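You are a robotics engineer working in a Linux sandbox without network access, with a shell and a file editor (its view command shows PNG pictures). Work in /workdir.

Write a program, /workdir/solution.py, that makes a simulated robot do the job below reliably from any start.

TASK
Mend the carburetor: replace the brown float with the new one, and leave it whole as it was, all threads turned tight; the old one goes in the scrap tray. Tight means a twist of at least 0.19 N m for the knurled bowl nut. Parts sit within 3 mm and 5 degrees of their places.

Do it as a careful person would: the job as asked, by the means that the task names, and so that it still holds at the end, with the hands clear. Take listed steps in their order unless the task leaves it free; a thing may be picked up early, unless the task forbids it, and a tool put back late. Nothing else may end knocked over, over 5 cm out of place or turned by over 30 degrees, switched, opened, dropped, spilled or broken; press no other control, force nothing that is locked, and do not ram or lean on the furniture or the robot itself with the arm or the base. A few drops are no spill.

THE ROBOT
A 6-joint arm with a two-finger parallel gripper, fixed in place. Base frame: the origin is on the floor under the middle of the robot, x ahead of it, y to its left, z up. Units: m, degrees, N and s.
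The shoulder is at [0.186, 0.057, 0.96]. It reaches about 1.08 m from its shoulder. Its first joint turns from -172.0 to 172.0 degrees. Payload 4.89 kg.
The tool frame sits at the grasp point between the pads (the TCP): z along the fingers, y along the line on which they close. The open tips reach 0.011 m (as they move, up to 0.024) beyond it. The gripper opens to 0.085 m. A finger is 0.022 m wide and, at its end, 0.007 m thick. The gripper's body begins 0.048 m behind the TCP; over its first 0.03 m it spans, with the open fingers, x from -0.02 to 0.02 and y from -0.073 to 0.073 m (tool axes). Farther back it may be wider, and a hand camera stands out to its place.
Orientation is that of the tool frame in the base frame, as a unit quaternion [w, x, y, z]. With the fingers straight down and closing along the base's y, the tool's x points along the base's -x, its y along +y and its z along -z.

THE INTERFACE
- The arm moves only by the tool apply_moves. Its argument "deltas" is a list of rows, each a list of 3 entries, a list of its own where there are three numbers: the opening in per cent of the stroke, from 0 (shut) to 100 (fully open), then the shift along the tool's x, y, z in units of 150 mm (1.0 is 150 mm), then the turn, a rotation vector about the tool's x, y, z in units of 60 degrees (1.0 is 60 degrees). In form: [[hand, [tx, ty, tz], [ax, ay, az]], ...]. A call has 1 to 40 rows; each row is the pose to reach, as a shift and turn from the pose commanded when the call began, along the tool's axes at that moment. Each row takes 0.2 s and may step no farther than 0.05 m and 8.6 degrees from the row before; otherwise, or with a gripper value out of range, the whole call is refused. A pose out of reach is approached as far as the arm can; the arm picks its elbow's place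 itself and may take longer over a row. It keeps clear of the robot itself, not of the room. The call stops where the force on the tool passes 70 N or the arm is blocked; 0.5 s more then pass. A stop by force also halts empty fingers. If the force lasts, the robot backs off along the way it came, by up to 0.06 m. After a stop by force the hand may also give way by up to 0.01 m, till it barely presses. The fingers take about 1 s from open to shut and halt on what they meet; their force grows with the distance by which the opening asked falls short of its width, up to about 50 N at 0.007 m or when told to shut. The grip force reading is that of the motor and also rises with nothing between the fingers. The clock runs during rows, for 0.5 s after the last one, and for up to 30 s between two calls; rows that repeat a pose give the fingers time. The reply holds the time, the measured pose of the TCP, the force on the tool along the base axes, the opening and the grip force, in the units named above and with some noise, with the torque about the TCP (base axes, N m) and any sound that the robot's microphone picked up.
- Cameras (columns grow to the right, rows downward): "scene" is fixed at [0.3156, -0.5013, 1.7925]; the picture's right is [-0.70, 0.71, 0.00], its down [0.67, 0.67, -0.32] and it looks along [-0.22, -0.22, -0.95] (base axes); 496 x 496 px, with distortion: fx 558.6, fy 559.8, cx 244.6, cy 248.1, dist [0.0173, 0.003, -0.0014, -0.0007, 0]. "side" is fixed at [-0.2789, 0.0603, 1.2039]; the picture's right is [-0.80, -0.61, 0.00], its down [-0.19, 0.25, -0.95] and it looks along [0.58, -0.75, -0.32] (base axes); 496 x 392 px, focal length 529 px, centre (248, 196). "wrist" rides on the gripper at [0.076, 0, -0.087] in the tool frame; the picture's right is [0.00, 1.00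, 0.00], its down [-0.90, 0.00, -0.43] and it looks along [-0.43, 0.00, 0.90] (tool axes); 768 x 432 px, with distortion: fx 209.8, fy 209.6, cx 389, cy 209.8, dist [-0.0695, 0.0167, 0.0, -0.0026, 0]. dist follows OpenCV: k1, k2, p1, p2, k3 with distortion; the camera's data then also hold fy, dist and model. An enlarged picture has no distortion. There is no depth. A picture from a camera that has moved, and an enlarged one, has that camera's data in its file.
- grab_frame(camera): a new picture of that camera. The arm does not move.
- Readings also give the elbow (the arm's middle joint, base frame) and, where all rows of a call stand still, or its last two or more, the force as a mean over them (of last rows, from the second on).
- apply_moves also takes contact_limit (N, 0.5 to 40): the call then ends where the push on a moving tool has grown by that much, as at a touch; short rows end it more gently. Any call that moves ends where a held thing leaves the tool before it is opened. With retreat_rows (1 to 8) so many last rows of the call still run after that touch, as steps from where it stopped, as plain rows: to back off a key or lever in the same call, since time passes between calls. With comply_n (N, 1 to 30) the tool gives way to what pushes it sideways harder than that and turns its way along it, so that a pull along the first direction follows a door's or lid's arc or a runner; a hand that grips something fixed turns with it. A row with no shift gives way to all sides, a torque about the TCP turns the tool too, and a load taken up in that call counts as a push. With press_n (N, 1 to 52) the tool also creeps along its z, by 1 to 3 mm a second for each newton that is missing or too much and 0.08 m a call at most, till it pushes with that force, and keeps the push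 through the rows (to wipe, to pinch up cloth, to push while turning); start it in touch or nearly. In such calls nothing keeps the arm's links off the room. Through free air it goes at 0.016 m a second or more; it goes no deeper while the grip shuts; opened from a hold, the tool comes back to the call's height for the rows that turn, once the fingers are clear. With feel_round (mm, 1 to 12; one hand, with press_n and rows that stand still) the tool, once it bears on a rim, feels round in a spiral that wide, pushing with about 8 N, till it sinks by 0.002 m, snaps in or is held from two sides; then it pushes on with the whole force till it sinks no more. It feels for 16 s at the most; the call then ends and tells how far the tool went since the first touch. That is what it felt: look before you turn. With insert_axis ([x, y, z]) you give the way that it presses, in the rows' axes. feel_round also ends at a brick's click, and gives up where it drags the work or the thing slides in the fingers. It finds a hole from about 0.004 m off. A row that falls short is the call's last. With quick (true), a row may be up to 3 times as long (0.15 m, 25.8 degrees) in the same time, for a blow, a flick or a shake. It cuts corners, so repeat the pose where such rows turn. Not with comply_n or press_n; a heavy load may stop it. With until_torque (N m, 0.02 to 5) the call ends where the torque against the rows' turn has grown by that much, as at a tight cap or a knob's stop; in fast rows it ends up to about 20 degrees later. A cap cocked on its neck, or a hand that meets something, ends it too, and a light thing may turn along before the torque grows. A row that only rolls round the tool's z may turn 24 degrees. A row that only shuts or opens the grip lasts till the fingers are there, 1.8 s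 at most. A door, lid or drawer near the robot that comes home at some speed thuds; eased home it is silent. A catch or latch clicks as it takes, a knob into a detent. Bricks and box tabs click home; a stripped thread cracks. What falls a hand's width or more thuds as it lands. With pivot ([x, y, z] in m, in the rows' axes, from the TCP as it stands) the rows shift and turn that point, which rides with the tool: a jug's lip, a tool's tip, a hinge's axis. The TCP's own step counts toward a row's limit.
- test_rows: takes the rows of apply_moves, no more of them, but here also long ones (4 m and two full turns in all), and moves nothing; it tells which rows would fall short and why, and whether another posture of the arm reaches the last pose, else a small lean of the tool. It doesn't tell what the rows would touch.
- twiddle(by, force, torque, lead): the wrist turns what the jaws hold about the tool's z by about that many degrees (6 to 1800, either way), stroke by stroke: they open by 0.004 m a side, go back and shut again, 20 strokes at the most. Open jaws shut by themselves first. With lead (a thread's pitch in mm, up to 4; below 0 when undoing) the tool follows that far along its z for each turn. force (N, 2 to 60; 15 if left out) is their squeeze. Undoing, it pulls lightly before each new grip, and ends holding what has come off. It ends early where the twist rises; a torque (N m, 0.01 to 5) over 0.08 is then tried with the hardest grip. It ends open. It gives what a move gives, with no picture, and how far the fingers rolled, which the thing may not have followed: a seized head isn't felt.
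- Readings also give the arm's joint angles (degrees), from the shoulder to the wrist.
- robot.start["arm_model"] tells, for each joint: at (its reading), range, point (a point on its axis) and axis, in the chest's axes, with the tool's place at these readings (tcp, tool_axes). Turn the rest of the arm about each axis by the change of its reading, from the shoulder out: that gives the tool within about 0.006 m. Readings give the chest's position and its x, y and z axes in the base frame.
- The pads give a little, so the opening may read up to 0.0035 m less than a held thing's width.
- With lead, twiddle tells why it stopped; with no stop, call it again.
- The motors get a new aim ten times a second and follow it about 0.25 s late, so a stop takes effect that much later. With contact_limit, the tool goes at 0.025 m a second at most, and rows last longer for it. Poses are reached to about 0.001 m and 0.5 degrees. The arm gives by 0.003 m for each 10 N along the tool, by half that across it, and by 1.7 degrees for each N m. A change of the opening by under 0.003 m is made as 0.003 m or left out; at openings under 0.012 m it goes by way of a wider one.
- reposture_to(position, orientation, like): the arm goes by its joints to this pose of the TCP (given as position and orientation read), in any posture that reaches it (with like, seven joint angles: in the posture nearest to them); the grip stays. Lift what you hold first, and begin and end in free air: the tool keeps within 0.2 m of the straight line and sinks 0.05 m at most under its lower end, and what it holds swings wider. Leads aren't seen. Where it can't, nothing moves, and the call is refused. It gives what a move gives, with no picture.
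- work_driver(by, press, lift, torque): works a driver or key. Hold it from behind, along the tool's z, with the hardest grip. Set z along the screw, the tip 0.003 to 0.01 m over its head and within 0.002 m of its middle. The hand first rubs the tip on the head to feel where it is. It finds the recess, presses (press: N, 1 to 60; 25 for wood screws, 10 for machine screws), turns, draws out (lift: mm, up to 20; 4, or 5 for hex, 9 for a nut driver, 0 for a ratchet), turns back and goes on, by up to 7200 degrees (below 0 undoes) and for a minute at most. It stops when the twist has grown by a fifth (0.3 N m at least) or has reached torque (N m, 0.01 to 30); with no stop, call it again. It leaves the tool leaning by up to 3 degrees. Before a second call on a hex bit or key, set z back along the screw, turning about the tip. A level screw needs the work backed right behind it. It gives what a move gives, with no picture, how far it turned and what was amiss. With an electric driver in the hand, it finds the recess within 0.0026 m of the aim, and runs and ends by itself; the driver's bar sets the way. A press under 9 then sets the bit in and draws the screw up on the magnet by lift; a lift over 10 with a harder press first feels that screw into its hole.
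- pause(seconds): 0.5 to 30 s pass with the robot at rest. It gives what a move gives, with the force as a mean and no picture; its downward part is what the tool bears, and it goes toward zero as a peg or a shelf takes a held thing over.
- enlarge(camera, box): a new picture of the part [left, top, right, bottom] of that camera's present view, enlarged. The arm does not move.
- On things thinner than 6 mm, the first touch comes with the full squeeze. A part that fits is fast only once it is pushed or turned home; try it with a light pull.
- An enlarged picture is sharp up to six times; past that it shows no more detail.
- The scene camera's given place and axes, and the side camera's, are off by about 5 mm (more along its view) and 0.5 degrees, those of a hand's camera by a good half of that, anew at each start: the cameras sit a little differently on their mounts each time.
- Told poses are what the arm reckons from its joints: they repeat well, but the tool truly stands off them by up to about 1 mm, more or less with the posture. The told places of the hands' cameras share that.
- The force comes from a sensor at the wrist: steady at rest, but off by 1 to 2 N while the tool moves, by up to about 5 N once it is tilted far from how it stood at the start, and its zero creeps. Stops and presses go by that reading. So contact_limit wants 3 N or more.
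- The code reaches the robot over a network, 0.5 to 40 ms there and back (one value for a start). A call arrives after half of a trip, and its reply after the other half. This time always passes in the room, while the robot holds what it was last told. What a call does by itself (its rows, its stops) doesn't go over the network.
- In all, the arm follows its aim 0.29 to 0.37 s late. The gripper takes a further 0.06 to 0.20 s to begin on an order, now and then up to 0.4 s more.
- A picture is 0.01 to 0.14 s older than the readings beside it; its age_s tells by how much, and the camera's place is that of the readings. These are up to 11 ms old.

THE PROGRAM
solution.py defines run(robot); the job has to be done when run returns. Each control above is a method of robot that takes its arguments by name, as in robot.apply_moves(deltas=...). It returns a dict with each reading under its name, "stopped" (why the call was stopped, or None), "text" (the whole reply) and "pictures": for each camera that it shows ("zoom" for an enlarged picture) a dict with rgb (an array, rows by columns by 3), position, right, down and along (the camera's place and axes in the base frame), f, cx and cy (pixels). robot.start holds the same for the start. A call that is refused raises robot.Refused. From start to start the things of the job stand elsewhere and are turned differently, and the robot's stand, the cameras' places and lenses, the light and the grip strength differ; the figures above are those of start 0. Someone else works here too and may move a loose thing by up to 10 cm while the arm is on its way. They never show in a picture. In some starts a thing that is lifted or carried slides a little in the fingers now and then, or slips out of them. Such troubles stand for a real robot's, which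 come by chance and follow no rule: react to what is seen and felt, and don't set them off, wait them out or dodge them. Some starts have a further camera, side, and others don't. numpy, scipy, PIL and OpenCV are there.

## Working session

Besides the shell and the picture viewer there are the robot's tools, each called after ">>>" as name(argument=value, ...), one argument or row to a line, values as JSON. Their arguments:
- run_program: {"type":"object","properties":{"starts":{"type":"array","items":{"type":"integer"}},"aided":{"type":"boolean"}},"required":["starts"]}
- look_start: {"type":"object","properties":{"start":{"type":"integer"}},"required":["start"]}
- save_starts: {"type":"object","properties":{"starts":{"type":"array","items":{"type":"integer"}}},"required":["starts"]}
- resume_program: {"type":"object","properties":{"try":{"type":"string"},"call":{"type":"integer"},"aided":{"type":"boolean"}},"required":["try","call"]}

Start 0 reads:
clock: 0.0
position: [0.3667, -0.3523, 1.1404]
orientation: [0.0, 0.0, 1.0, -0.002]
wrist_force: [0.0, 0.0, 0.0]
moment: [0.0, 0.0, 0.0]
finger_gap: 0.0851
gripper_force: 0.1
joint angles: [-65.6, -6.1, 0.0, 96.2, 90.2, 90.1, -65.6]
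elbow: [0.0479, 0.0439, 1.3828]
chest position: [0.0001, 0.0, 0.9599]
chest axes: [[1.0, 0.0, 0.0], [0.0, 1.0, 0.0], [0.0, 0.0, 1.0]]
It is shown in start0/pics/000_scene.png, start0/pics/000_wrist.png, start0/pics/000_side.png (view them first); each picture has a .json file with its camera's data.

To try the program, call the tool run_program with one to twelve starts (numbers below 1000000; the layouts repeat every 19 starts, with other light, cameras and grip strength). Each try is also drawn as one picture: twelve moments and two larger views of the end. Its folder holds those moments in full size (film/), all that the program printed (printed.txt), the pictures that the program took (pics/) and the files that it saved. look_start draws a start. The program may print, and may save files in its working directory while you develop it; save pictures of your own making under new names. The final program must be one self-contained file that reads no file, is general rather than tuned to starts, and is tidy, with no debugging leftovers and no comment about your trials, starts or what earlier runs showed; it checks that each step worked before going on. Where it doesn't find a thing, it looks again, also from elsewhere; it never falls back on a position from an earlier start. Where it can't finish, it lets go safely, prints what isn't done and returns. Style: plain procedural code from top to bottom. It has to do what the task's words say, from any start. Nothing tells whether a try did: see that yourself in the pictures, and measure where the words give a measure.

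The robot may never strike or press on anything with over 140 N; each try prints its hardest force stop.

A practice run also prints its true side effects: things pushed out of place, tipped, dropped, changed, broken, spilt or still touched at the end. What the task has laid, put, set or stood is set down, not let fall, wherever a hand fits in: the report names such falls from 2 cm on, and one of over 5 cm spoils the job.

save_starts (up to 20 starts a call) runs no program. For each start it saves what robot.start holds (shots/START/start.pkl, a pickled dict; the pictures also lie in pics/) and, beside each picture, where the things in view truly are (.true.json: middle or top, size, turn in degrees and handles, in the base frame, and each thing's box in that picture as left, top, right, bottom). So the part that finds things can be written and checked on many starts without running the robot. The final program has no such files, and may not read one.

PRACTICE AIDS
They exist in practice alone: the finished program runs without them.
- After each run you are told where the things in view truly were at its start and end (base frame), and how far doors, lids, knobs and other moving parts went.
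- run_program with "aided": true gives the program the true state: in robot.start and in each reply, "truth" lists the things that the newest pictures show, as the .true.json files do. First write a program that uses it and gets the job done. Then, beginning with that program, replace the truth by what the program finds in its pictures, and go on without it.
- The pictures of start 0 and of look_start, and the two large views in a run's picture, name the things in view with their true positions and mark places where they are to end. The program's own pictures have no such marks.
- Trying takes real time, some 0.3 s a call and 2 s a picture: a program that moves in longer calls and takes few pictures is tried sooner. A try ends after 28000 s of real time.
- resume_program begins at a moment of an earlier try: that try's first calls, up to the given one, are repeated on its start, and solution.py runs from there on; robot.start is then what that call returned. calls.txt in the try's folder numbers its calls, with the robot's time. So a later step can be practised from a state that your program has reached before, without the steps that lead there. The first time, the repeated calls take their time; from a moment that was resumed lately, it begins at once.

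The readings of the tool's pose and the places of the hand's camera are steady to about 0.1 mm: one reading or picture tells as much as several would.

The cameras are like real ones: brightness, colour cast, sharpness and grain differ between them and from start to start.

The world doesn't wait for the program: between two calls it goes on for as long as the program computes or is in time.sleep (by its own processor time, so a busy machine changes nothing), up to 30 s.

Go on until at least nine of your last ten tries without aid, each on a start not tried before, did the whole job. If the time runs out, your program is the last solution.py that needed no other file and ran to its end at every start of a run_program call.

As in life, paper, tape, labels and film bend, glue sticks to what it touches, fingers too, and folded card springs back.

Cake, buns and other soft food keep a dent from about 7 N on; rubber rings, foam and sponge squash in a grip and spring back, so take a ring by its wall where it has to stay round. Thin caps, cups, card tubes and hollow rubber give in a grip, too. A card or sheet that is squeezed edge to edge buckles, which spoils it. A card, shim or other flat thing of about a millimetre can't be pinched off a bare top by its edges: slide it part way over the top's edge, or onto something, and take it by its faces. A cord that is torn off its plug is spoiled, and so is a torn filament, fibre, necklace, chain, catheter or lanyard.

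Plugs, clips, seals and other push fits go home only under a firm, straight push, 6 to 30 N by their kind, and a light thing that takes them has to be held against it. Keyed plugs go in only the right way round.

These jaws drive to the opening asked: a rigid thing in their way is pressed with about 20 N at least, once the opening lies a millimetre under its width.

```bash
cd /workdir && ls -laR . | head -50 && for f in start0/pics/*.json; do echo $f; cat $f; echo; done; nproc; free -g; python3 -c "import cv2, numpy, scipy; print(cv2.__version__, numpy.__version__, scipy.__version__)"
```

```text
.:
total 16
drwxr-xr-x  4 agent agent 4096 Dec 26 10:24 .
drwxr-xr-x 22 root  root  4096 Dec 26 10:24 ..
drwxr-xr-x  2 agent agent 4096 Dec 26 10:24 pics
drwxr-xr-x  3 agent agent 4096 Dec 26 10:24 start0

./pics:
total 8
drwxr-xr-x 2 agent agent 4096 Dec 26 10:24 .
drwxr-xr-x 4 agent agent 4096 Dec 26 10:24 ..

./start0:
total 12
drwxr-xr-x 3 agent agent 4096 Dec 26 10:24 .
drwxr-xr-x 4 agent agent 4096 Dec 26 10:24 ..
drwxr-xr-x 2 agent agent 4096 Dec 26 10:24 pics

./start0/pics:
total 1040
drwxr-xr-x 2 agent agent   4096 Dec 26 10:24 .
drwxr-xr-x 3 agent agent   4096 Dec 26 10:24 ..
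-rw-r--r-- 1 agent agent    275 Jan  1  1970 000_scene.json
-rw-r--r-- 1 agent agent 347166 Jan  1  1970 000_scene.png
-rw-r--r-- 1 agent agent    199 Jan  1  1970 000_side.json
-rw-r--r-- 1 agent agent 249000 Jan  1  1970 000_side.png
-rw-r--r-- 1 agent agent    272 Jan  1  1970 000_wrist.json
-rw-r--r-- 1 agent agent 444744 Jan  1  1970 000_wrist.png
start0/pics/000_scene.json
{"position": [0.3156, -0.5013, 1.7925], "right": [-0.7035, 0.7107, 0.0], "down": [0.6744, 0.6677, -0.3152], "along": [-0.224, -0.2217, -0.949], "f": 558.6, "cx": 244.6, "cy": 248.1, "fy": 559.8, "dist": [0.0173, 0.003, -0.0014, -0.0007, 0], "model": "radial", "age_s": 0.036}
start0/pics/000_side.json
{"position": [-0.2789, 0.0603, 1.2039], "right": [-0.795, -0.6066, 0.0], "down": [-0.1925, 0.2523, -0.9483], "along": [0.5753, -0.7539, -0.3174], "f": 529.2, "cx": 248.0, "cy": 196.0, "age_s": 0.046}
start0/pics/000_wrist.json
{"position": [0.2905, -0.3522, 1.2269], "right": [0.0006, 1.0, -0.0043], "down": [0.9026, 0.0014, 0.4306], "along": [0.4306, -0.004, -0.9026], "f": 209.8, "cx": 389.0, "cy": 209.8, "fy": 209.6, "dist": [-0.0695, 0.0167, 0.0, -0.0026, 0], "model": "radial", "age_s": 0.023}
2
               total        used        free      shared  buff/cache   available
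Mem:               3           0           3           0           0           3
Swap:              0           0           0
4.12.0 2.3.5 1.16.1
```

View /workdir/start0/pics/000_scene.png

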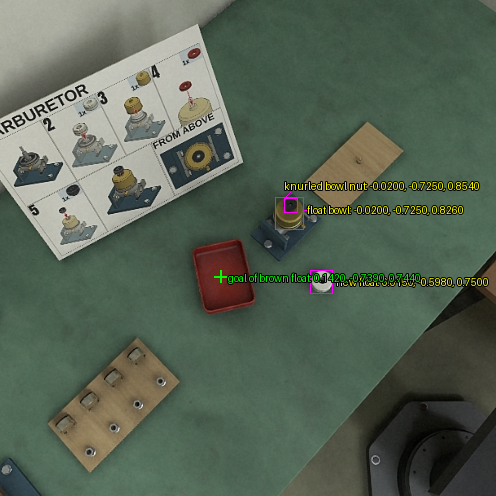

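View /workdir/start0/pics/000_wrist.png

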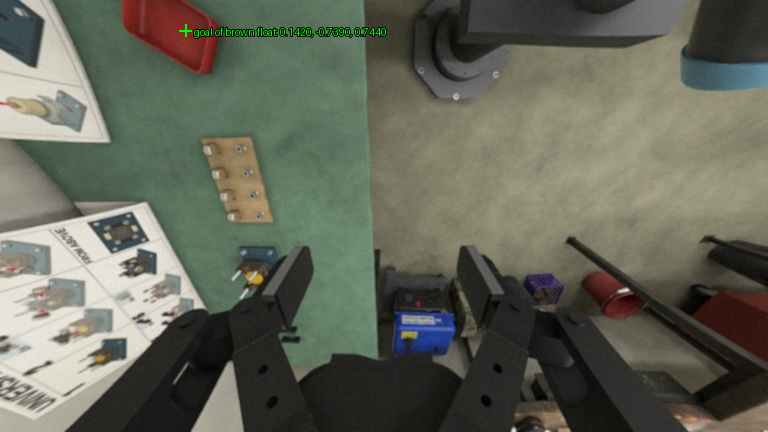

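View /workdir/start0/pics/000_side.png

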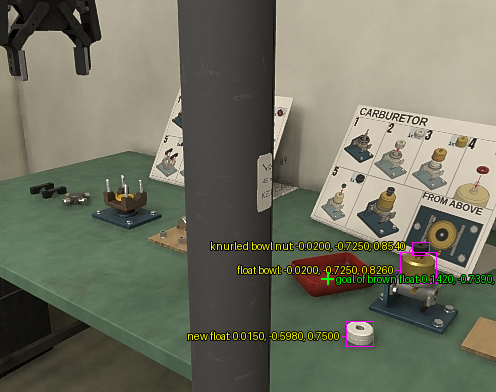

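>>> save_starts(
  starts=[0,1,2,3,4,5,6,7,8,9,10,11,12,13,14,15,16,17,18],
)

```text
shots/0: start.pkl, pics/000_scene.true.json, pics/000_wrist.true.json, pics/000_side.true.json
shots/1: start.pkl, pics/000_scene.true.json, pics/000_wrist.true.json, pics/000_side.true.json
shots/2: start.pkl, pics/000_scene.true.json, pics/000_wrist.true.json, pics/000_side.true.json
shots/3: start.pkl, pics/000_scene.true.json, pics/000_wrist.true.json, pics/000_side.true.json
shots/4: start.pkl, pics/000_scene.true.json, pics/000_wrist.true.json, pics/000_side.true.json
shots/5: start.pkl, pics/000_scene.true.json, pics/000_wrist.true.json, pics/000_side.true.json
shots/6: start.pkl, pics/000_scene.true.json, pics/000_wrist.true.json, pics/000_side.true.json
shots/7: start.pkl, pics/000_scene.true.json, pics/000_wrist.true.json, pics/000_side.true.json
shots/8: start.pkl, pics/000_scene.true.json, pics/000_wrist.true.json, pics/000_side.true.json
shots/9: start.pkl, pics/000_scene.true.json, pics/000_wrist.true.json, pics/000_side.true.json
shots/10: start.pkl, pics/000_scene.true.json, pics/000_wrist.true.json, pics/000_side.true.json
shots/11: start.pkl, pics/000_scene.true.json, pics/000_wrist.true.json, pics/000_side.true.json
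shots/12: start.pkl, pics/000_scene.true.json, pics/000_wrist.true.json, pics/000_side.true.json
shots/13: start.pkl, pics/000_scene.true.json, pics/000_wrist.true.json, pics/000_side.true.json
shots/14: start.pkl, pics/000_scene.true.json, pics/000_wrist.true.json, pics/000_side.true.json
shots/15: start.pkl, pics/000_scene.true.json, pics/000_wrist.true.json, pics/000_side.true.json
shots/16: start.pkl, pics/000_scene.true.json, pics/000_wrist.true.json, pics/000_side.true.json
shots/17: start.pkl, pics/000_scene.true.json, pics/000_wrist.true.json, pics/000_side.true.json
shots/18: start.pkl, pics/000_scene.true.json, pics/000_wrist.true.json, pics/000_side.true.json
```

```bash
cd /workdir && ls -R shots | head -40; for f in shots/0/pics/*.true.json; do echo $f; cat $f; echo; done
```

```text
shots:
0
1
10
11
12
13
14
15
16
17
18
2
3
4
5
6
7
8
9

shots/0:
pics
start.pkl

shots/0/pics:
000_scene.json
000_scene.png
000_scene.true.json
000_side.json
000_side.png
000_side.true.json
000_wrist.json
000_wrist.png
000_wrist.true.json

shots/1:
pics
start.pkl

shots/0/pics/000_scene.true.json
{"time_s": 0.0, "things": [{"name": "new float", "centre": [0.015, -0.598, 0.75], "size": [0.04, 0.04, 0.02], "yaw": 4.0, "tilt": 0, "foot_top_z": [0.74, 0.76], "box": [310, 270, 332, 293]}, {"name": "float bowl", "centre": [-0.02, -0.725, 0.826], "size": [0.052, 0.052, 0.036], "yaw": -180.0, "tilt": 0, "foot_top_z": [0.808, 0.844], "box": [275, 197, 303, 229]}, {"name": "knurled bowl nut", "centre": [-0.02, -0.725, 0.854], "size": [0.025, 0.025, 0.015], "yaw": -180.0, "tilt": 0, "foot_top_z": [0.847, 0.862], "box": [284, 198, 297, 212]}, {"name": "scrap tray", "top": [0.142, -0.739, 0.744], "size": [0.12, 0.09], "yaw": 57.0}]}
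shots/0/pics/000_side.true.json
{"time_s": 0.0, "things": [{"name": "new float", "centre": [0.015, -0.598, 0.75], "size": [0.04, 0.04, 0.02], "yaw": 4.0, "tilt": 0, "foot_top_z": [0.74, 0.76], "box": [346, 321, 373, 346]}, {"name": "float bowl", "centre": [-0.02, -0.725, 0.826], "size": [0.052, 0.052, 0.036], "yaw": -180.0, "tilt": 0, "foot_top_z": [0.808, 0.844], "box": [400, 252, 436, 283]}, {"name": "knurled bowl nut", "centre": [-0.02, -0.725, 0.854], "size": [0.025, 0.025, 0.015], "yaw": -180.0, "tilt": 0, "foot_top_z": [0.847, 0.862], "box": [412, 242, 429, 255]}, {"name": "scrap tray", "top": [0.142, -0.739, 0.744], "size": [0.12, 0.09], "yaw": 57.0}]}
shots/0/pics/000_wrist.true.json
{"time_s": 0.0, "things": [{"name": "new float", "centre": [0.015, -0.598, 0.75], "size": [0.04, 0.04, 0.02], "yaw": 4.0, "tilt": 0, "foot_top_z": [0.74, 0.76]}, {"name": "float bowl", "centre": [-0.02, -0.725, 0.826], "size": [0.052, 0.052, 0.036], "yaw": -180.0, "tilt": 0, "foot_top_z": [0.808, 0.844]}, {"name": "knurled bowl nut", "centre": [-0.02, -0.725, 0.854], "size": [0.025, 0.025, 0.015], "yaw": -180.0, "tilt": 0, "foot_top_z": [0.847, 0.862]}, {"name": "scrap tray", "top": [0.142, -0.739, 0.744], "size": [0.12, 0.09], "yaw": 57.0}]}
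```

```bash
cd /workdir && cat > /tmp/a.py <<'E'
import pickle, json, numpy as np, cv2
np.set_printoptions(precision=4, suppress=True, linewidth=200)
s=pickle.load(open('shots/0/start.pkl','rb'))
for k,v in s.items():
    if k=='pictures':
        for c,p in v.items(): print(c,{a:(b.shape if a=='rgb' else b) for a,b in p.items()})
    else: print(k,repr(v))
ims=[]
for i in range(19):
    s=pickle.load(open(f'shots/{i}/start.pkl','rb'))
    t=json.load(open(f'shots/{i}/pics/000_scene.true.json'))
    print(i,s['position'],s['orientation'],list(s['pictures']),s['pictures']['scene']['position'],s['pictures']['scene']['rgb'].shape,s['pictures']['scene']['f'], s['pictures']['wrist']['f'],s['pictures']['wrist']['rgb'].shape, s.get('chest position'), s.get('joint angles'))
    for th in t['things']: print('    ',th)
    ims.append(cv2.resize(s['pictures']['scene']['rgb'],(496,496))[:,:,::-1])
ims.append(ims[0]*0)
for k in range(2):
    pass
m=np.vstack([np.hstack(ims[r*4:r*4+4]) for r in range(5)])
cv2.imwrite('/tmp/m1.png',m[:496*3]);cv2.imwrite('/tmp/m2.png',m[496*3:])
E
python3 /tmp/a.py
```

```text
stopped None
text 'clock: 0.0\nposition: [0.3667, -0.3523, 1.1404]\norientation: [0.0, 0.0, 1.0, -0.002]\nwrist_force: [0.0, 0.0, 0.0]\nmoment: [0.0, 0.0, 0.0]\nfinger_gap: 0.0851\ngripper_force: 0.1\njoint angles: [-65.6, -6.1, 0.0, 96.2, 90.2, 90.1, -65.6]\nelbow: [0.0479, 0.0439, 1.3828]\nchest position: [0.0001, 0.0, 0.9599]\nchest axes: [[1.0, 0.0, 0.0], [0.0, 1.0, 0.0], [0.0, 0.0, 1.0]]'
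clock 0.0
position [0.3667, -0.3523, 1.1404]
orientation [0.0, 0.0, 1.0, -0.002]
wrist_force [0.0, 0.0, 0.0]
moment [0.0, 0.0, 0.0]
finger_gap 0.0851
gripper_force 0.1
joint angles [-65.6, -6.1, 0.0, 96.2, 90.2, 90.1, -65.6]
elbow [0.0479, 0.0439, 1.3828]
chest position [0.0001, 0.0, 0.9599]
chest axes [[1.0, 0.0, 0.0], [0.0, 1.0, 0.0], [0.0, 0.0, 1.0]]
scene {'position': array([ 0.3156, -0.5013,  1.7925]), 'right': array([-0.7035,  0.7107,  0.    ]), 'down': array([ 0.6744,  0.6677, -0.3152]), 'along': array([-0.224 , -0.2217, -0.949 ]), 'f': 558.6, 'cx': 244.6, 'cy': 248.1, 'fy': 559.8, 'dist': array([ 0.0173,  0.003 , -0.0014, -0.0007,  0.    ]), 'model': 'radial', 'age_s': 0.036, 'rgb': (496, 496, 3)}
wrist {'position': array([ 0.2905, -0.3522,  1.2269]), 'right': array([ 0.0006,  1.    , -0.0043]), 'down': array([0.9026, 0.0014, 0.4306]), 'along': array([ 0.4306, -0.004 , -0.9026]), 'f': 209.8, 'cx': 389.0, 'cy': 209.8, 'fy': 209.6, 'dist': array([-0.0695,  0.0167,  0.    , -0.0026,  0.    ]), 'model': 'radial', 'age_s': 0.023, 'rgb': (432, 768, 3)}
side {'position': array([-0.2789,  0.0603,  1.2039]), 'right': array([-0.795 , -0.6066,  0.    ]), 'down': array([-0.1925,  0.2523, -0.9483]), 'along': array([ 0.5753, -0.7539, -0.3174]), 'f': 529.2, 'cx': 248.0, 'cy': 196.0, 'age_s': 0.046, 'rgb': (392, 496, 3)}
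arm_model {'at': [-65.59, -6.09, 0.0, 96.18, 90.24, 90.11, -65.6], 'range': [[-170.0, 170.0], [-95.0, 112.0], [0.0, 0.0], [2.0, 164.0], [-66.0, 273.0], [-170.0, 170.0], [-175.0, 175.0]], 'point': [[0.06, 0.0, 0.0], [0.1857, 0.057, 0.0], [0.1857, 0.057, 0.0], [0.0477, 0.044, 0.4226], [0.2097, -0.313, 0.422], [0.3254, -0.2605, 0.422], [0.3667, -0.3519, 0.3223]], 'axis': [[0.0, 0.0, 1.0], [0.9106, 0.4133, 0.0], [0.0, 0.0, 0.0], [0.9106, 0.4133, 0.0], [-0.9106, -0.4133, 0.0], [-0.4133, 0.9106, -0.0028], [-0.0006, -0.0034, -1.0]], 'slides': [False, False, False, False, False, False, False], 'tcp': [0.3666, -0.3524, 0.1803], 'tool_axes': [[-1.0, -0.0002, 0.0006], [-0.0002, 1.0, -0.0034], [-0.0006, -0.0034, -1.0]]}
0 [0.3667, -0.3523, 1.1404] [0.0, 0.0, 1.0, -0.002] ['scene', 'wrist', 'side'] [ 0.3156 -0.5013  1.7925] (496, 496, 3) 558.6 209.8 (432, 768, 3) [0.0001, 0.0, 0.9599] [-65.6, -6.1, 0.0, 96.2, 90.2, 90.1, -65.6]
     {'name': 'new float', 'centre': [0.015, -0.598, 0.75], 'size': [0.04, 0.04, 0.02], 'yaw': 4.0, 'tilt': 0, 'foot_top_z': [0.74, 0.76], 'box': [310, 270, 332, 293]}
     {'name': 'float bowl', 'centre': [-0.02, -0.725, 0.826], 'size': [0.052, 0.052, 0.036], 'yaw': -180.0, 'tilt': 0, 'foot_top_z': [0.808, 0.844], 'box': [275, 197, 303, 229]}
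     {'name': 'knurled bowl nut', 'centre': [-0.02, -0.725, 0.854], 'size': [0.025, 0.025, 0.015], 'yaw': -180.0, 'tilt': 0, 'foot_top_z': [0.847, 0.862], 'box': [284, 198, 297, 212]}
     {'name': 'scrap tray', 'top': [0.142, -0.739, 0.744], 'size': [0.12, 0.09], 'yaw': 57.0}
1 [0.636, -0.0117, 1.1001] [-0.001, 0.0, 1.0, 0.0] ['scene', 'wrist', 'side'] [ 0.6385 -0.1616  1.731 ] (496, 496, 3) 579.0 209.8 (432, 768, 3) [-0.0, -0.0001, 0.9599] [-14.6, 9.5, 0.0, 85.9, 95.3, 90.0, -14.6]
     {'name': 'new float', 'centre': [0.998, -0.123, 0.75], 'size': [0.04, 0.04, 0.02], 'yaw': 71.0, 'tilt': 0, 'foot_top_z': [0.74, 0.76], 'box': [208, 161, 231, 185]}
     {'name': 'float bowl', 'centre': [0.925, -0.07, 0.826], 'size': [0.052, 0.052, 0.036], 'yaw': -90.0, 'tilt': 0, 'foot_top_z': [0.808, 0.844], 'box': [169, 183, 202, 219]}
     {'name': 'knurled bowl nut', 'centre': [0.925, -0.07, 0.854], 'size': [0.025, 0.025, 0.015], 'yaw': -90.0, 'tilt': 0, 'foot_top_z': [0.847, 0.862], 'box': [176, 185, 192, 202]}
     {'name': 'scrap tray', 'top': [0.807, -0.032, 0.744], 'size': [0.12, 0.09], 'yaw': 122.0}
     {'name': 'scrap tray', 'centre': [0.807, -0.032, 0.755], 'size': [0.13, 0.1, 0.03], 'yaw': 122.0, 'tilt': 0, 'foot_top_z': [0.74, 0.77], 'box': [119, 236, 212, 323]}
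2 [0.4114, -0.4512, 1.1403] [0.0, 0.001, 1.0, 0.0] ['scene', 'wrist', 'side'] [ 0.5593 -0.1269  1.8109] (496, 496, 3) 611.0 209.8 (432, 768, 3) [0.0001, -0.0, 0.9601] [-65.6, 8.7, 0.0, 81.0, 89.6, 90.0, -65.6]
     {'name': 'new float', 'centre': [0.9, -0.073, 0.75], 'size': [0.04, 0.04, 0.02], 'yaw': 72.0, 'tilt': 0, 'foot_top_z': [0.74, 0.76], 'box': [176, 196, 199, 220]}
     {'name': 'float bowl', 'centre': [0.875, -0.22, 0.826], 'size': [0.052, 0.052, 0.036], 'yaw': -90.0, 'tilt': 0, 'foot_top_z': [0.808, 0.844], 'box': [256, 182, 287, 216]}
     {'name': 'knurled bowl nut', 'centre': [0.875, -0.22, 0.854], 'size': [0.025, 0.025, 0.015], 'yaw': -90.0, 'tilt': 0, 'foot_top_z': [0.847, 0.862], 'box': [265, 185, 280, 201]}
     {'name': 'scrap tray', 'top': [0.754, -0.083, 0.744], 'size': [0.12, 0.09], 'yaw': 31.0}
     {'name': 'blue-topped workpiece', 'centre': [0.44, -0.475, 0.75], 'size': [0.06, 0.05, 0.02], 'yaw': 180.0, 'tilt': 0, 'foot_top_z': [0.74, 0.76], 'box': [435, 422, 476, 465]}
     {'name': 'short parallel', 'centre': [0.415, -0.57, 0.748], 'size': [0.01, 0.07, 0.016], 'yaw': 180.0, 'tilt': 0, 'foot_top_z': [0.74, 0.756], 'box': [491, 450, 499, 459]}
     {'name': 'short parallel', 'centre': [0.465, -0.57, 0.748], 'size': [0.01, 0.07, 0.016], 'yaw': 180.0, 'tilt': 0, 'foot_top_z': [0.74, 0.756], 'box': [485, 418, 499, 427]}
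     {'name': 'strap clamp', 'centre': [0.443, -0.645, 0.745], 'size': [0.07, 0.024, 0.01], 'yaw': 180.0, 'tilt': 0, 'foot_top_z': [0.74, 0.75]}
3 [0.5546, -0.0815, 1.0856] [0.0, 0.0, 1.0, 0.0] ['scene', 'wrist', 'side'] [0.5467 0.1024 1.7128] (496, 496, 3) 542.0 209.8 (432, 768, 3) [0.0001, 0.0, 0.96] [-24.9, -0.7, 0.0, 99.1, 98.4, 90.0, -24.9]
     {'name': 'new float', 'centre': [0.883, -0.028, 0.75], 'size': [0.04, 0.04, 0.02], 'yaw': -57.0, 'tilt': 0, 'foot_top_z': [0.74, 0.76], 'box': [238, 189, 260, 211]}
     {'name': 'float bowl', 'centre': [0.775, -0.07, 0.826], 'size': [0.052, 0.052, 0.036], 'yaw': -90.0, 'tilt': 0, 'foot_top_z': [0.808, 0.844], 'box': [279, 216, 310, 251]}
     {'name': 'knurled bowl nut', 'centre': [0.775, -0.07, 0.854], 'size': [0.025, 0.025, 0.015], 'yaw': -90.0, 'tilt': 0, 'foot_top_z': [0.847, 0.862], 'box': [288, 219, 304, 235]}
     {'name': 'scrap tray', 'top': [0.775, 0.19, 0.744], 'size': [0.12, 0.09], 'yaw': -90.0}
     {'name': 'carburetor parts board', 'centre': [0.765, -0.265, 0.752], 'size': [0.2, 0.1, 0.024], 'yaw': -90.0, 'tilt': 0, 'foot_top_z': [0.74, 0.763], 'box': [330, 175, 450, 259]}
4 [0.3621, -0.2536, 1.0958] [0.0, 0.0, 1.0, 0.0] ['scene', 'wrist', 'side'] [ 0.4647 -0.0447  1.7554] (496, 496, 3) 647.0 209.8 (432, 768, 3) [0.0, -0.0002, 0.9599] [-59.9, -16.4, 0.0, 110.8, 94.4, 90.0, -59.9]
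     {'name': 'new float', 'centre': [0.669, 0.035, 0.75], 'size': [0.04, 0.04, 0.02], 'yaw': -4.0, 'tilt': 0, 'foot_top_z': [0.74, 0.76], 'box': [189, 262, 215, 289]}
     {'name': 'float bowl', 'centre': [0.775, -0.17, 0.826], 'size': [0.052, 0.052, 0.036], 'yaw': -90.0, 'tilt': 0, 'foot_top_z': [0.808, 0.844], 'box': [320, 186, 357, 224]}
     {'name': 'knurled bowl nut', 'centre': [0.775, -0.17, 0.854], 'size': [0.025, 0.025, 0.015], 'yaw': -90.0, 'tilt': 0, 'foot_top_z': [0.847, 0.862], 'box': [333, 189, 350, 207]}
     {'name': 'scrap tray', 'top': [0.775, 0.09, 0.744], 'size': [0.12, 0.09], 'yaw': -90.0}
     {'name': 'blue-topped workpiece', 'centre': [0.34, -0.425, 0.75], 'size': [0.06, 0.05, 0.02], 'yaw': 180.0, 'tilt': 0, 'foot_top_z': [0.74, 0.76]}
     {'name': 'short parallel', 'centre': [0.365, -0.52, 0.748], 'size': [0.01, 0.07, 0.016], 'yaw': 180.0, 'tilt': 0, 'foot_top_z': [0.74, 0.756]}
     {'name': 'short parallel', 'centre': [0.315, -0.52, 0.748], 'size': [0.01, 0.07, 0.016], 'yaw': 180.0, 'tilt': 0, 'foot_top_z': [0.74, 0.756]}
5 [0.4133, -0.1896, 1.0922] [-0.002, -0.001, 1.0, -0.001] ['scene', 'wrist', 'side'] [ 0.4474 -0.1854  1.7889] (496, 496, 3) 646.8 209.8 (432, 768, 3) [-0.0001, 0.0001, 0.9599] [-47.6, -15.3, 0.0, 110.5, 95.2, 90.2, -47.7]
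     {'name': 'new float', 'centre': [0.711, -0.023, 0.75], 'size': [0.04, 0.04, 0.02], 'yaw': 172.0, 'tilt': 0, 'foot_top_z': [0.74, 0.76], 'box': [154, 275, 179, 301]}
     {'name': 'float bowl', 'centre': [0.825, -0.17, 0.826], 'size': [0.052, 0.052, 0.036], 'yaw': -90.0, 'tilt': 0, 'foot_top_z': [0.808, 0.844], 'box': [246, 198, 279, 235]}
     {'name': 'knurled bowl nut', 'centre': [0.825, -0.17, 0.854], 'size': [0.025, 0.025, 0.015], 'yaw': -90.0, 'tilt': 0, 'foot_top_z': [0.847, 0.862], 'box': [255, 199, 271, 216]}
     {'name': 'scrap tray', 'top': [0.825, 0.09, 0.744], 'size': [0.12, 0.09], 'yaw': -90.0}
     {'name': 'blue-topped workpiece', 'centre': [0.39, -0.425, 0.75], 'size': [0.06, 0.05, 0.02], 'yaw': 180.0, 'tilt': 0, 'foot_top_z': [0.74, 0.76]}
6 [-0.3987, -0.6648, 1.1464] [-0.001, 0.0, 1.0, -0.002] ['scene', 'wrist', 'side'] [-0.1494 -0.5602  1.7819] (496, 496, 3) 561.3 209.8 (432, 768, 3) [-0.0001, -0.0001, 0.96] [-134.1, 57.3, 0.0, 2.3, 59.8, 90.0, -134.1]
     {'name': 'new float', 'centre': [0.09, -0.857, 0.75], 'size': [0.04, 0.04, 0.02], 'yaw': 98.0, 'tilt': 0, 'foot_top_z': [0.74, 0.76], 'box': [249, 270, 270, 293]}
     {'name': 'float bowl', 'centre': [-0.02, -0.825, 0.826], 'size': [0.052, 0.052, 0.036], 'yaw': -180.0, 'tilt': 0, 'foot_top_z': [0.808, 0.844], 'box': [277, 304, 307, 338]}
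     {'name': 'knurled bowl nut', 'centre': [-0.02, -0.825, 0.854], 'size': [0.025, 0.025, 0.015], 'yaw': -180.0, 'tilt': 0, 'foot_top_z': [0.847, 0.862], 'box': [286, 307, 301, 323]}
     {'name': 'scrap tray', 'top': [0.24, -0.825, 0.744], 'size': [0.12, 0.09], 'yaw': 180.0}
7 [-0.1597, -0.7593, 1.0776] [0.0, 0.0, 1.0, 0.0] ['scene', 'wrist', 'side'] [ 0.0682 -0.5862  1.7585] (496, 496, 3) 411.6 209.8 (432, 768, 3) [0.0001, -0.0002, 0.9602] [-115.9, 43.0, 0.0, 39.9, 82.9, 90.0, -115.8]
     {'name': 'new float', 'centre': [0.105, -0.64, 0.75], 'size': [0.04, 0.04, 0.02], 'yaw': 63.0, 'tilt': 0, 'foot_top_z': [0.74, 0.76], 'box': [219, 292, 236, 309]}
     {'name': 'float bowl', 'centre': [-0.02, -0.775, 0.826], 'size': [0.052, 0.052, 0.036], 'yaw': 180.0, 'tilt': 0, 'foot_top_z': [0.808, 0.844], 'box': [254, 217, 278, 242]}
     {'name': 'knurled bowl nut', 'centre': [-0.02, -0.775, 0.854], 'size': [0.025, 0.025, 0.015], 'yaw': 180.0, 'tilt': 0, 'foot_top_z': [0.847, 0.862], 'box': [261, 221, 273, 232]}
     {'name': 'scrap tray', 'top': [0.109, -0.82, 0.744], 'size': [0.12, 0.09], 'yaw': -179.0}
     {'name': 'carburetor parts board', 'centre': [-0.215, -0.765, 0.752], 'size': [0.2, 0.1, 0.024], 'yaw': 180.0, 'tilt': 0, 'foot_top_z': [0.74, 0.763], 'box': [298, 199, 360, 251]}
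     {'name': 'carburetor leaflet', 'centre': [-0.132, -1.068, 0.873], 'size': [0.42, 0.193, 0.265], 'yaw': 172.0, 'tilt': 0, 'foot_top_z': [0.74, 1.005], 'box': [183, 22, 392, 161]}
     {'name': 'scrap tray', 'centre': [0.109, -0.82, 0.755], 'size': [0.13, 0.1, 0.03], 'yaw': -179.0, 'tilt': 0, 'foot_top_z': [0.74, 0.77], 'box': [180, 204, 239, 255]}
8 [0.5476, 0.0704, 1.068] [-0.001, 0.001, 1.0, 0.0] ['scene', 'wrist', 'side'] [ 0.641  -0.2442  1.8019] (496, 496, 3) 500.9 209.8 (432, 768, 3) [0.0, 0.0002, 0.9601] [-7.5, -1.4, 0.0, 102.3, 100.9, 90.0, -7.5]
     {'name': 'new float', 'centre': [0.754, -0.194, 0.75], 'size': [0.04, 0.04, 0.02], 'yaw': 155.0, 'tilt': 0, 'foot_top_z': [0.74, 0.76], 'box': [209, 293, 228, 313]}
     {'name': 'float bowl', 'centre': [0.875, -0.22, 0.826], 'size': [0.052, 0.052, 0.036], 'yaw': -90.0, 'tilt': 0, 'foot_top_z': [0.808, 0.844], 'box': [211, 223, 238, 251]}
     {'name': 'knurled bowl nut', 'centre': [0.875, -0.22, 0.854], 'size': [0.025, 0.025, 0.015], 'yaw': -90.0, 'tilt': 0, 'foot_top_z': [0.847, 0.862], 'box': [217, 226, 231, 240]}
     {'name': 'scrap tray', 'top': [0.916, -0.079, 0.744], 'size': [0.12, 0.09], 'yaw': -99.0}
     {'name': 'tall flange nut', 'centre': [0.831, 0.161, 0.754], 'size': [0.016, 0.016, 0.013], 'yaw': -90.0, 'tilt': 0, 'foot_top_z': [0.748, 0.761], 'box': [41, 278, 50, 286]}
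     {'name': 'tall flange nut', 'centre': [0.831, 0.217, 0.754], 'size': [0.016, 0.016, 0.013], 'yaw': -90.0, 'tilt': 0, 'foot_top_z': [0.748, 0.761], 'box': [13, 281, 23, 289]}
9 [0.542, -0.1435, 1.1305] [0.0, 0.0, 1.0, 0.0] ['scene', 'wrist', 'side'] [ 0.4085 -0.0501  2.0503] (496, 496, 3) 669.3 209.8 (432, 768, 3) [-0.0001, 0.0, 0.96] [-32.0, -1.0, 0.0, 92.8, 91.9, 90.0, -32.0]
     {'name': 'new float', 'centre': [0.791, 0.064, 0.75], 'size': [0.04, 0.04, 0.02], 'yaw': -23.0, 'tilt': 0, 'foot_top_z': [0.74, 0.76], 'box': [256, 296, 276, 318]}
     {'name': 'float bowl', 'centre': [0.825, -0.07, 0.826], 'size': [0.052, 0.052, 0.036], 'yaw': -90.0, 'tilt': 0, 'foot_top_z': [0.808, 0.844], 'box': [325, 293, 354, 323]}
     {'name': 'knurled bowl nut', 'centre': [0.825, -0.07, 0.854], 'size': [0.025, 0.025, 0.015], 'yaw': -90.0, 'tilt': 0, 'foot_top_z': [0.847, 0.862], 'box': [335, 295, 349, 309]}
     {'name': 'scrap tray', 'top': [0.825, 0.19, 0.744], 'size': [0.12, 0.09], 'yaw': -90.0}
     {'name': 'blue-topped workpiece', 'centre': [0.39, -0.325, 0.75], 'size': [0.06, 0.05, 0.02], 'yaw': 180.0, 'tilt': 0, 'foot_top_z': [0.74, 0.76]}
10 [0.5609, -0.0104, 1.1159] [0.001, 0.0, 1.0, 0.0] ['scene', 'wrist', 'side'] [0.6638 0.1052 1.7656] (496, 496, 3) 501.7 209.8 (432, 768, 3) [-0.0, -0.0001, 0.9599] [-16.7, -1.2, 0.0, 95.2, 94.1, 90.0, -16.6]
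     {'name': 'new float', 'centre': [0.7, 0.0, 0.75], 'size': [0.04, 0.04, 0.02], 'yaw': -46.0, 'tilt': 0, 'foot_top_z': [0.74, 0.76], 'box': [252, 307, 271, 328]}
     {'name': 'float bowl', 'centre': [0.875, -0.12, 0.826], 'size': [0.052, 0.052, 0.036], 'yaw': -90.0, 'tilt': 0, 'foot_top_z': [0.808, 0.844], 'box': [228, 193, 255, 223]}
     {'name': 'knurled bowl nut', 'centre': [0.875, -0.12, 0.854], 'size': [0.025, 0.025, 0.015], 'yaw': -90.0, 'tilt': 0, 'foot_top_z': [0.847, 0.862], 'box': [235, 195, 248, 209]}
     {'name': 'scrap tray', 'top': [0.875, 0.14, 0.744], 'size': [0.12, 0.09], 'yaw': -90.0}
11 [0.4777, -0.3213, 1.0979] [0.0, 0.0, 1.0, 0.0] ['scene', 'wrist', 'side'] [ 0.6897 -0.3996  1.7698] (496, 496, 3) 522.6 209.8 (432, 768, 3) [0.0, 0.0001, 0.9599] [-52.3, 2.7, 0.0, 93.8, 96.5, 90.0, -52.3]
     {'name': 'new float', 'centre': [0.934, 0.009, 0.75], 'size': [0.04, 0.04, 0.02], 'yaw': 177.0, 'tilt': 0, 'foot_top_z': [0.74, 0.76], 'box': [241, 257, 260, 277]}
     {'name': 'float bowl', 'centre': [0.875, -0.12, 0.826], 'size': [0.052, 0.052, 0.036], 'yaw': -90.0, 'tilt': 0, 'foot_top_z': [0.808, 0.844], 'box': [244, 303, 271, 334]}
     {'name': 'knurled bowl nut', 'centre': [0.875, -0.12, 0.854], 'size': [0.025, 0.025, 0.015], 'yaw': -90.0, 'tilt': 0, 'foot_top_z': [0.847, 0.862], 'box': [251, 305, 265, 319]}
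     {'name': 'scrap tray', 'top': [0.875, 0.14, 0.744], 'size': [0.12, 0.09], 'yaw': -90.0}
     {'name': 'blue-topped workpiece', 'centre': [0.44, -0.375, 0.75], 'size': [0.06, 0.05, 0.02], 'yaw': 180.0, 'tilt': 0, 'foot_top_z': [0.74, 0.76]}
     {'name': 'short parallel', 'centre': [0.465, -0.47, 0.748], 'size': [0.01, 0.07, 0.016], 'yaw': 180.0, 'tilt': 0, 'foot_top_z': [0.74, 0.756]}
     {'name': 'short parallel', 'centre': [0.415, -0.47, 0.748], 'size': [0.01, 0.07, 0.016], 'yaw': 180.0, 'tilt': 0, 'foot_top_z': [0.74, 0.756]}
     {'name': 'strap clamp', 'centre': [0.443, -0.545, 0.745], 'size': [0.07, 0.024, 0.01], 'yaw': 180.0, 'tilt': 0, 'foot_top_z': [0.74, 0.75]}
     {'name': 'strap clamp', 'centre': [0.443, -0.593, 0.745], 'size': [0.07, 0.024, 0.01], 'yaw': 180.0, 'tilt': 0, 'foot_top_z': [0.74, 0.75]}
12 [0.5275, -0.1895, 1.1245] [0.0, 0.0, 1.0, 0.0] ['scene', 'wrist', 'side'] [0.4931 0.1833 1.7039] (496, 496, 3) 586.1 209.8 (432, 768, 3) [0.0002, -0.0, 0.9601] [-37.5, -0.7, 0.0, 93.4, 92.7, 90.0, -37.5]
     {'name': 'new float', 'centre': [0.797, 0.079, 0.75], 'size': [0.04, 0.04, 0.02], 'yaw': 134.0, 'tilt': 0, 'foot_top_z': [0.74, 0.76], 'box': [163, 275, 188, 300]}
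     {'name': 'float bowl', 'centre': [0.775, -0.07, 0.826], 'size': [0.052, 0.052, 0.036], 'yaw': -90.0, 'tilt': 0, 'foot_top_z': [0.808, 0.844], 'box': [234, 208, 266, 244]}
     {'name': 'knurled bowl nut', 'centre': [0.775, -0.07, 0.854], 'size': [0.025, 0.025, 0.015], 'yaw': -90.0, 'tilt': 0, 'foot_top_z': [0.847, 0.862], 'box': [242, 209, 258, 225]}
     {'name': 'scrap tray', 'top': [0.775, 0.19, 0.744], 'size': [0.12, 0.09], 'yaw': -90.0}
     {'name': 'blue-topped workpiece', 'centre': [0.34, -0.325, 0.75], 'size': [0.06, 0.05, 0.02], 'yaw': 180.0, 'tilt': 0, 'foot_top_z': [0.74, 0.76]}
13 [0.386, 0.2839, 1.0903] [0.0, 0.002, 1.0, 0.002] ['scene', 'wrist', 'side'] [0.4155 0.107  1.8312] (496, 496, 3) 588.0 209.8 (432, 768, 3) [-0.0001, -0.0001, 0.9601] [22.9, -10.7, 0.0, 107.4, 96.7, 89.8, 23.1]
     {'name': 'new float', 'centre': [0.703, 0.015, 0.75], 'size': [0.04, 0.04, 0.02], 'yaw': -138.0, 'tilt': 0, 'foot_top_z': [0.74, 0.76], 'box': [210, 321, 232, 344]}
     {'name': 'float bowl', 'centre': [0.825, -0.17, 0.826], 'size': [0.052, 0.052, 0.036], 'yaw': -90.0, 'tilt': 0, 'foot_top_z': [0.808, 0.844], 'box': [265, 207, 293, 238]}
     {'name': 'knurled bowl nut', 'centre': [0.825, -0.17, 0.854], 'size': [0.025, 0.025, 0.015], 'yaw': -90.0, 'tilt': 0, 'foot_top_z': [0.847, 0.862], 'box': [273, 207, 287, 221]}
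     {'name': 'scrap tray', 'top': [0.825, 0.09, 0.744], 'size': [0.12, 0.09], 'yaw': -90.0}
14 [-0.3497, -0.6924, 1.1466] [0.0, 0.0, 1.0, 0.0] ['scene', 'wrist', 'side'] [-0.0008 -0.5181  1.741 ] (496, 496, 3) 428.8 209.8 (432, 768, 3) [0.0002, -0.0001, 0.9599] [-130.2, 54.6, 0.0, 7.7, 62.3, 90.0, -130.2]
     {'name': 'new float', 'centre': [0.123, -0.948, 0.75], 'size': [0.04, 0.04, 0.02], 'yaw': 90.0, 'tilt': 0, 'foot_top_z': [0.74, 0.76], 'box': [138, 225, 156, 242]}
     {'name': 'float bowl', 'centre': [-0.02, -0.875, 0.826], 'size': [0.052, 0.052, 0.036], 'yaw': 180.0, 'tilt': 0, 'foot_top_z': [0.808, 0.844], 'box': [197, 221, 220, 247]}
     {'name': 'knurled bowl nut', 'centre': [-0.02, -0.875, 0.854], 'size': [0.025, 0.025, 0.015], 'yaw': 180.0, 'tilt': 0, 'foot_top_z': [0.847, 0.862], 'box': [202, 223, 213, 234]}
     {'name': 'scrap tray', 'top': [0.24, -0.875, 0.744], 'size': [0.12, 0.09], 'yaw': 180.0}
15 [0.3357, -0.4311, 1.0899] [0.0, -0.001, 1.0, 0.0] ['scene', 'wrist', 'side'] [ 0.3533 -0.2346  1.8007] (496, 496, 3) 669.3 209.8 (432, 768, 3) [-0.0001, 0.0001, 0.96] [-72.6, 0.7, 0.0, 97.0, 97.8, 90.0, -72.7]
     {'name': 'new float', 'centre': [0.698, -0.113, 0.75], 'size': [0.04, 0.04, 0.02], 'yaw': 98.0, 'tilt': 0, 'foot_top_z': [0.74, 0.76], 'box': [181, 299, 206, 325]}
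     {'name': 'float bowl', 'centre': [0.825, -0.17, 0.826], 'size': [0.052, 0.052, 0.036], 'yaw': -90.0, 'tilt': 0, 'foot_top_z': [0.808, 0.844], 'box': [221, 208, 254, 245]}
     {'name': 'knurled bowl nut', 'centre': [0.825, -0.17, 0.854], 'size': [0.025, 0.025, 0.015], 'yaw': -90.0, 'tilt': 0, 'foot_top_z': [0.847, 0.862], 'box': [229, 208, 245, 224]}
     {'name': 'scrap tray', 'top': [0.762, 0.022, 0.744], 'size': [0.12, 0.09], 'yaw': 65.0}
     {'name': 'blue-topped workpiece', 'centre': [0.39, -0.425, 0.75], 'size': [0.06, 0.05, 0.02], 'yaw': 180.0, 'tilt': 0, 'foot_top_z': [0.74, 0.76]}
     {'name': 'short parallel', 'centre': [0.365, -0.52, 0.748], 'size': [0.01, 0.07, 0.016], 'yaw': 180.0, 'tilt': 0, 'foot_top_z': [0.74, 0.756]}
     {'name': 'short parallel', 'centre': [0.415, -0.52, 0.748], 'size': [0.01, 0.07, 0.016], 'yaw': 180.0, 'tilt': 0, 'foot_top_z': [0.74, 0.756]}
     {'name': 'strap clamp', 'centre': [0.393, -0.595, 0.745], 'size': [0.07, 0.024, 0.01], 'yaw': 180.0, 'tilt': 0, 'foot_top_z': [0.74, 0.75]}
     {'name': 'strap clamp', 'centre': [0.393, -0.643, 0.745], 'size': [0.07, 0.024, 0.01], 'yaw': 180.0, 'tilt': 0, 'foot_top_z': [0.74, 0.75]}
     {'name': 'tall step block', 'centre': [0.355, -0.695, 0.762], 'size': [0.045, 0.025, 0.045], 'yaw': 180.0, 'tilt': 0, 'foot_top_z': [0.74, 0.785]}
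     {'name': 'tall step block', 'centre': [0.435, -0.695, 0.762], 'size': [0.045, 0.025, 0.045], 'yaw': 180.0, 'tilt': 0, 'foot_top_z': [0.74, 0.785]}
16 [0.5564, 0.0643, 1.1087] [0.0, 0.0, 1.0, -0.001] ['scene', 'wrist', 'side'] [ 0.4554 -0.2758  1.75  ] (496, 496, 3) 510.8 209.8 (432, 768, 3) [-0.0001, 0.0001, 0.9599] [-8.1, -1.1, 0.0, 96.2, 95.1, 90.1, -8.1]
     {'name': 'new float', 'centre': [0.716, -0.087, 0.75], 'size': [0.04, 0.04, 0.02], 'yaw': 142.0, 'tilt': 0, 'foot_top_z': [0.74, 0.76], 'box': [210, 265, 230, 286]}
     {'name': 'float bowl', 'centre': [0.825, -0.17, 0.826], 'size': [0.052, 0.052, 0.036], 'yaw': -90.0, 'tilt': 0, 'foot_top_z': [0.808, 0.844], 'box': [267, 220, 294, 249]}
     {'name': 'knurled bowl nut', 'centre': [0.825, -0.17, 0.854], 'size': [0.025, 0.025, 0.015], 'yaw': -90.0, 'tilt': 0, 'foot_top_z': [0.847, 0.862], 'box': [275, 220, 288, 234]}
     {'name': 'scrap tray', 'top': [0.825, 0.09, 0.744], 'size': [0.12, 0.09], 'yaw': -90.0}
     {'name': 'tall flange nut', 'centre': [0.781, 0.211, 0.754], 'size': [0.016, 0.016, 0.013], 'yaw': -90.0, 'tilt': 0, 'foot_top_z': [0.748, 0.761], 'box': [107, 188, 115, 197]}
17 [0.5479, 0.2004, 1.1219] [0.0, 0.0, 1.0, 0.0] ['scene', 'wrist', 'side'] [ 0.6358 -0.1752  1.774 ] (496, 496, 3) 632.7 209.8 (432, 768, 3) [0.0001, -0.0, 0.9601] [7.6, 2.5, 0.0, 90.5, 93.1, 90.0, 7.6]
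     {'name': 'new float', 'centre': [0.835, 0.029, 0.75], 'size': [0.04, 0.04, 0.02], 'yaw': 64.0, 'tilt': 0, 'foot_top_z': [0.74, 0.76], 'box': [161, 219, 186, 245]}
     {'name': 'float bowl', 'centre': [0.875, -0.12, 0.826], 'size': [0.052, 0.052, 0.036], 'yaw': -90.0, 'tilt': 0, 'foot_top_z': [0.808, 0.844], 'box': [249, 208, 284, 246]}
     {'name': 'knurled bowl nut', 'centre': [0.875, -0.12, 0.854], 'size': [0.025, 0.025, 0.015], 'yaw': -90.0, 'tilt': 0, 'foot_top_z': [0.847, 0.862], 'box': [259, 212, 276, 230]}
     {'name': 'scrap tray', 'top': [0.875, 0.14, 0.744], 'size': [0.12, 0.09], 'yaw': -90.0}
18 [0.5515, -0.3351, 1.0397] [0.0, 0.0, 1.0, 0.0] ['scene', 'wrist', 'side'] [0.8527 0.0011 1.8327] (496, 496, 3) 446.5 209.8 (432, 768, 3) [-0.0001, -0.0001, 0.9601] [-47.3, 13.4, 0.0, 90.1, 103.5, 90.0, -47.3]
     {'name': 'new float', 'centre': [0.861, 0.04, 0.75], 'size': [0.04, 0.04, 0.02], 'yaw': 153.0, 'tilt': 0, 'foot_top_z': [0.74, 0.76], 'box': [236, 296, 253, 313]}
     {'name': 'float bowl', 'centre': [0.875, -0.07, 0.826], 'size': [0.052, 0.052, 0.036], 'yaw': -90.0, 'tilt': 0, 'foot_top_z': [0.808, 0.844], 'box': [210, 251, 233, 275]}
     {'name': 'knurled bowl nut', 'centre': [0.875, -0.07, 0.854], 'size': [0.025, 0.025, 0.015], 'yaw': -90.0, 'tilt': 0, 'foot_top_z': [0.847, 0.862], 'box': [215, 256, 226, 267]}
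     {'name': 'scrap tray', 'top': [0.758, 0.082, 0.744], 'size': [0.12, 0.09], 'yaw': -97.0}
     {'name': 'blue-topped workpiece', 'centre': [0.44, -0.325, 0.75], 'size': [0.06, 0.05, 0.02], 'yaw': 180.0, 'tilt': 0, 'foot_top_z': [0.74, 0.76], 'box': [332, 92, 363, 121]}
     {'name': 'short parallel', 'centre': [0.465, -0.42, 0.748], 'size': [0.01, 0.07, 0.016], 'yaw': 180.0, 'tilt': 0, 'foot_top_z': [0.74, 0.756], 'box': [316, 62, 331, 91]}
     {'name': 'short parallel', 'centre': [0.415, -0.42, 0.748], 'size': [0.01, 0.07, 0.016], 'yaw': 180.0, 'tilt': 0, 'foot_top_z': [0.74, 0.756], 'box': [335, 58, 341, 72]}
     {'name': 'strap clamp', 'centre': [0.443, -0.495, 0.745], 'size': [0.07, 0.024, 0.01], 'yaw': 180.0, 'tilt': 0, 'foot_top_z': [0.74, 0.75], 'box': [306, 43, 327, 57]}
     {'name': 'strap clamp', 'centre': [0.443, -0.543, 0.745], 'size': [0.07, 0.024, 0.01], 'yaw': 180.0, 'tilt': 0, 'foot_top_z': [0.74, 0.75], 'box': [299, 28, 305, 41]}
     {'name': 'tall step block', 'centre': [0.485, -0.595, 0.762], 'size': [0.045, 0.025, 0.045], 'yaw': 180.0, 'tilt': 0, 'foot_top_z': [0.74, 0.785], 'box': [281, 0, 303, 26]}
     {'name': 'tall step block', 'centre': [0.405, -0.595, 0.762], 'size': [0.045, 0.025, 0.045], 'yaw': 180.0, 'tilt': 0, 'foot_top_z': [0.74, 0.785]}
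     {'name': 'carburetor parts board', 'centre': [0.865, -0.265, 0.752], 'size': [0.2, 0.1, 0.024], 'yaw': -90.0, 'tilt': 0, 'foot_top_z': [0.74, 0.763], 'box': [166, 145, 232, 234]}
```

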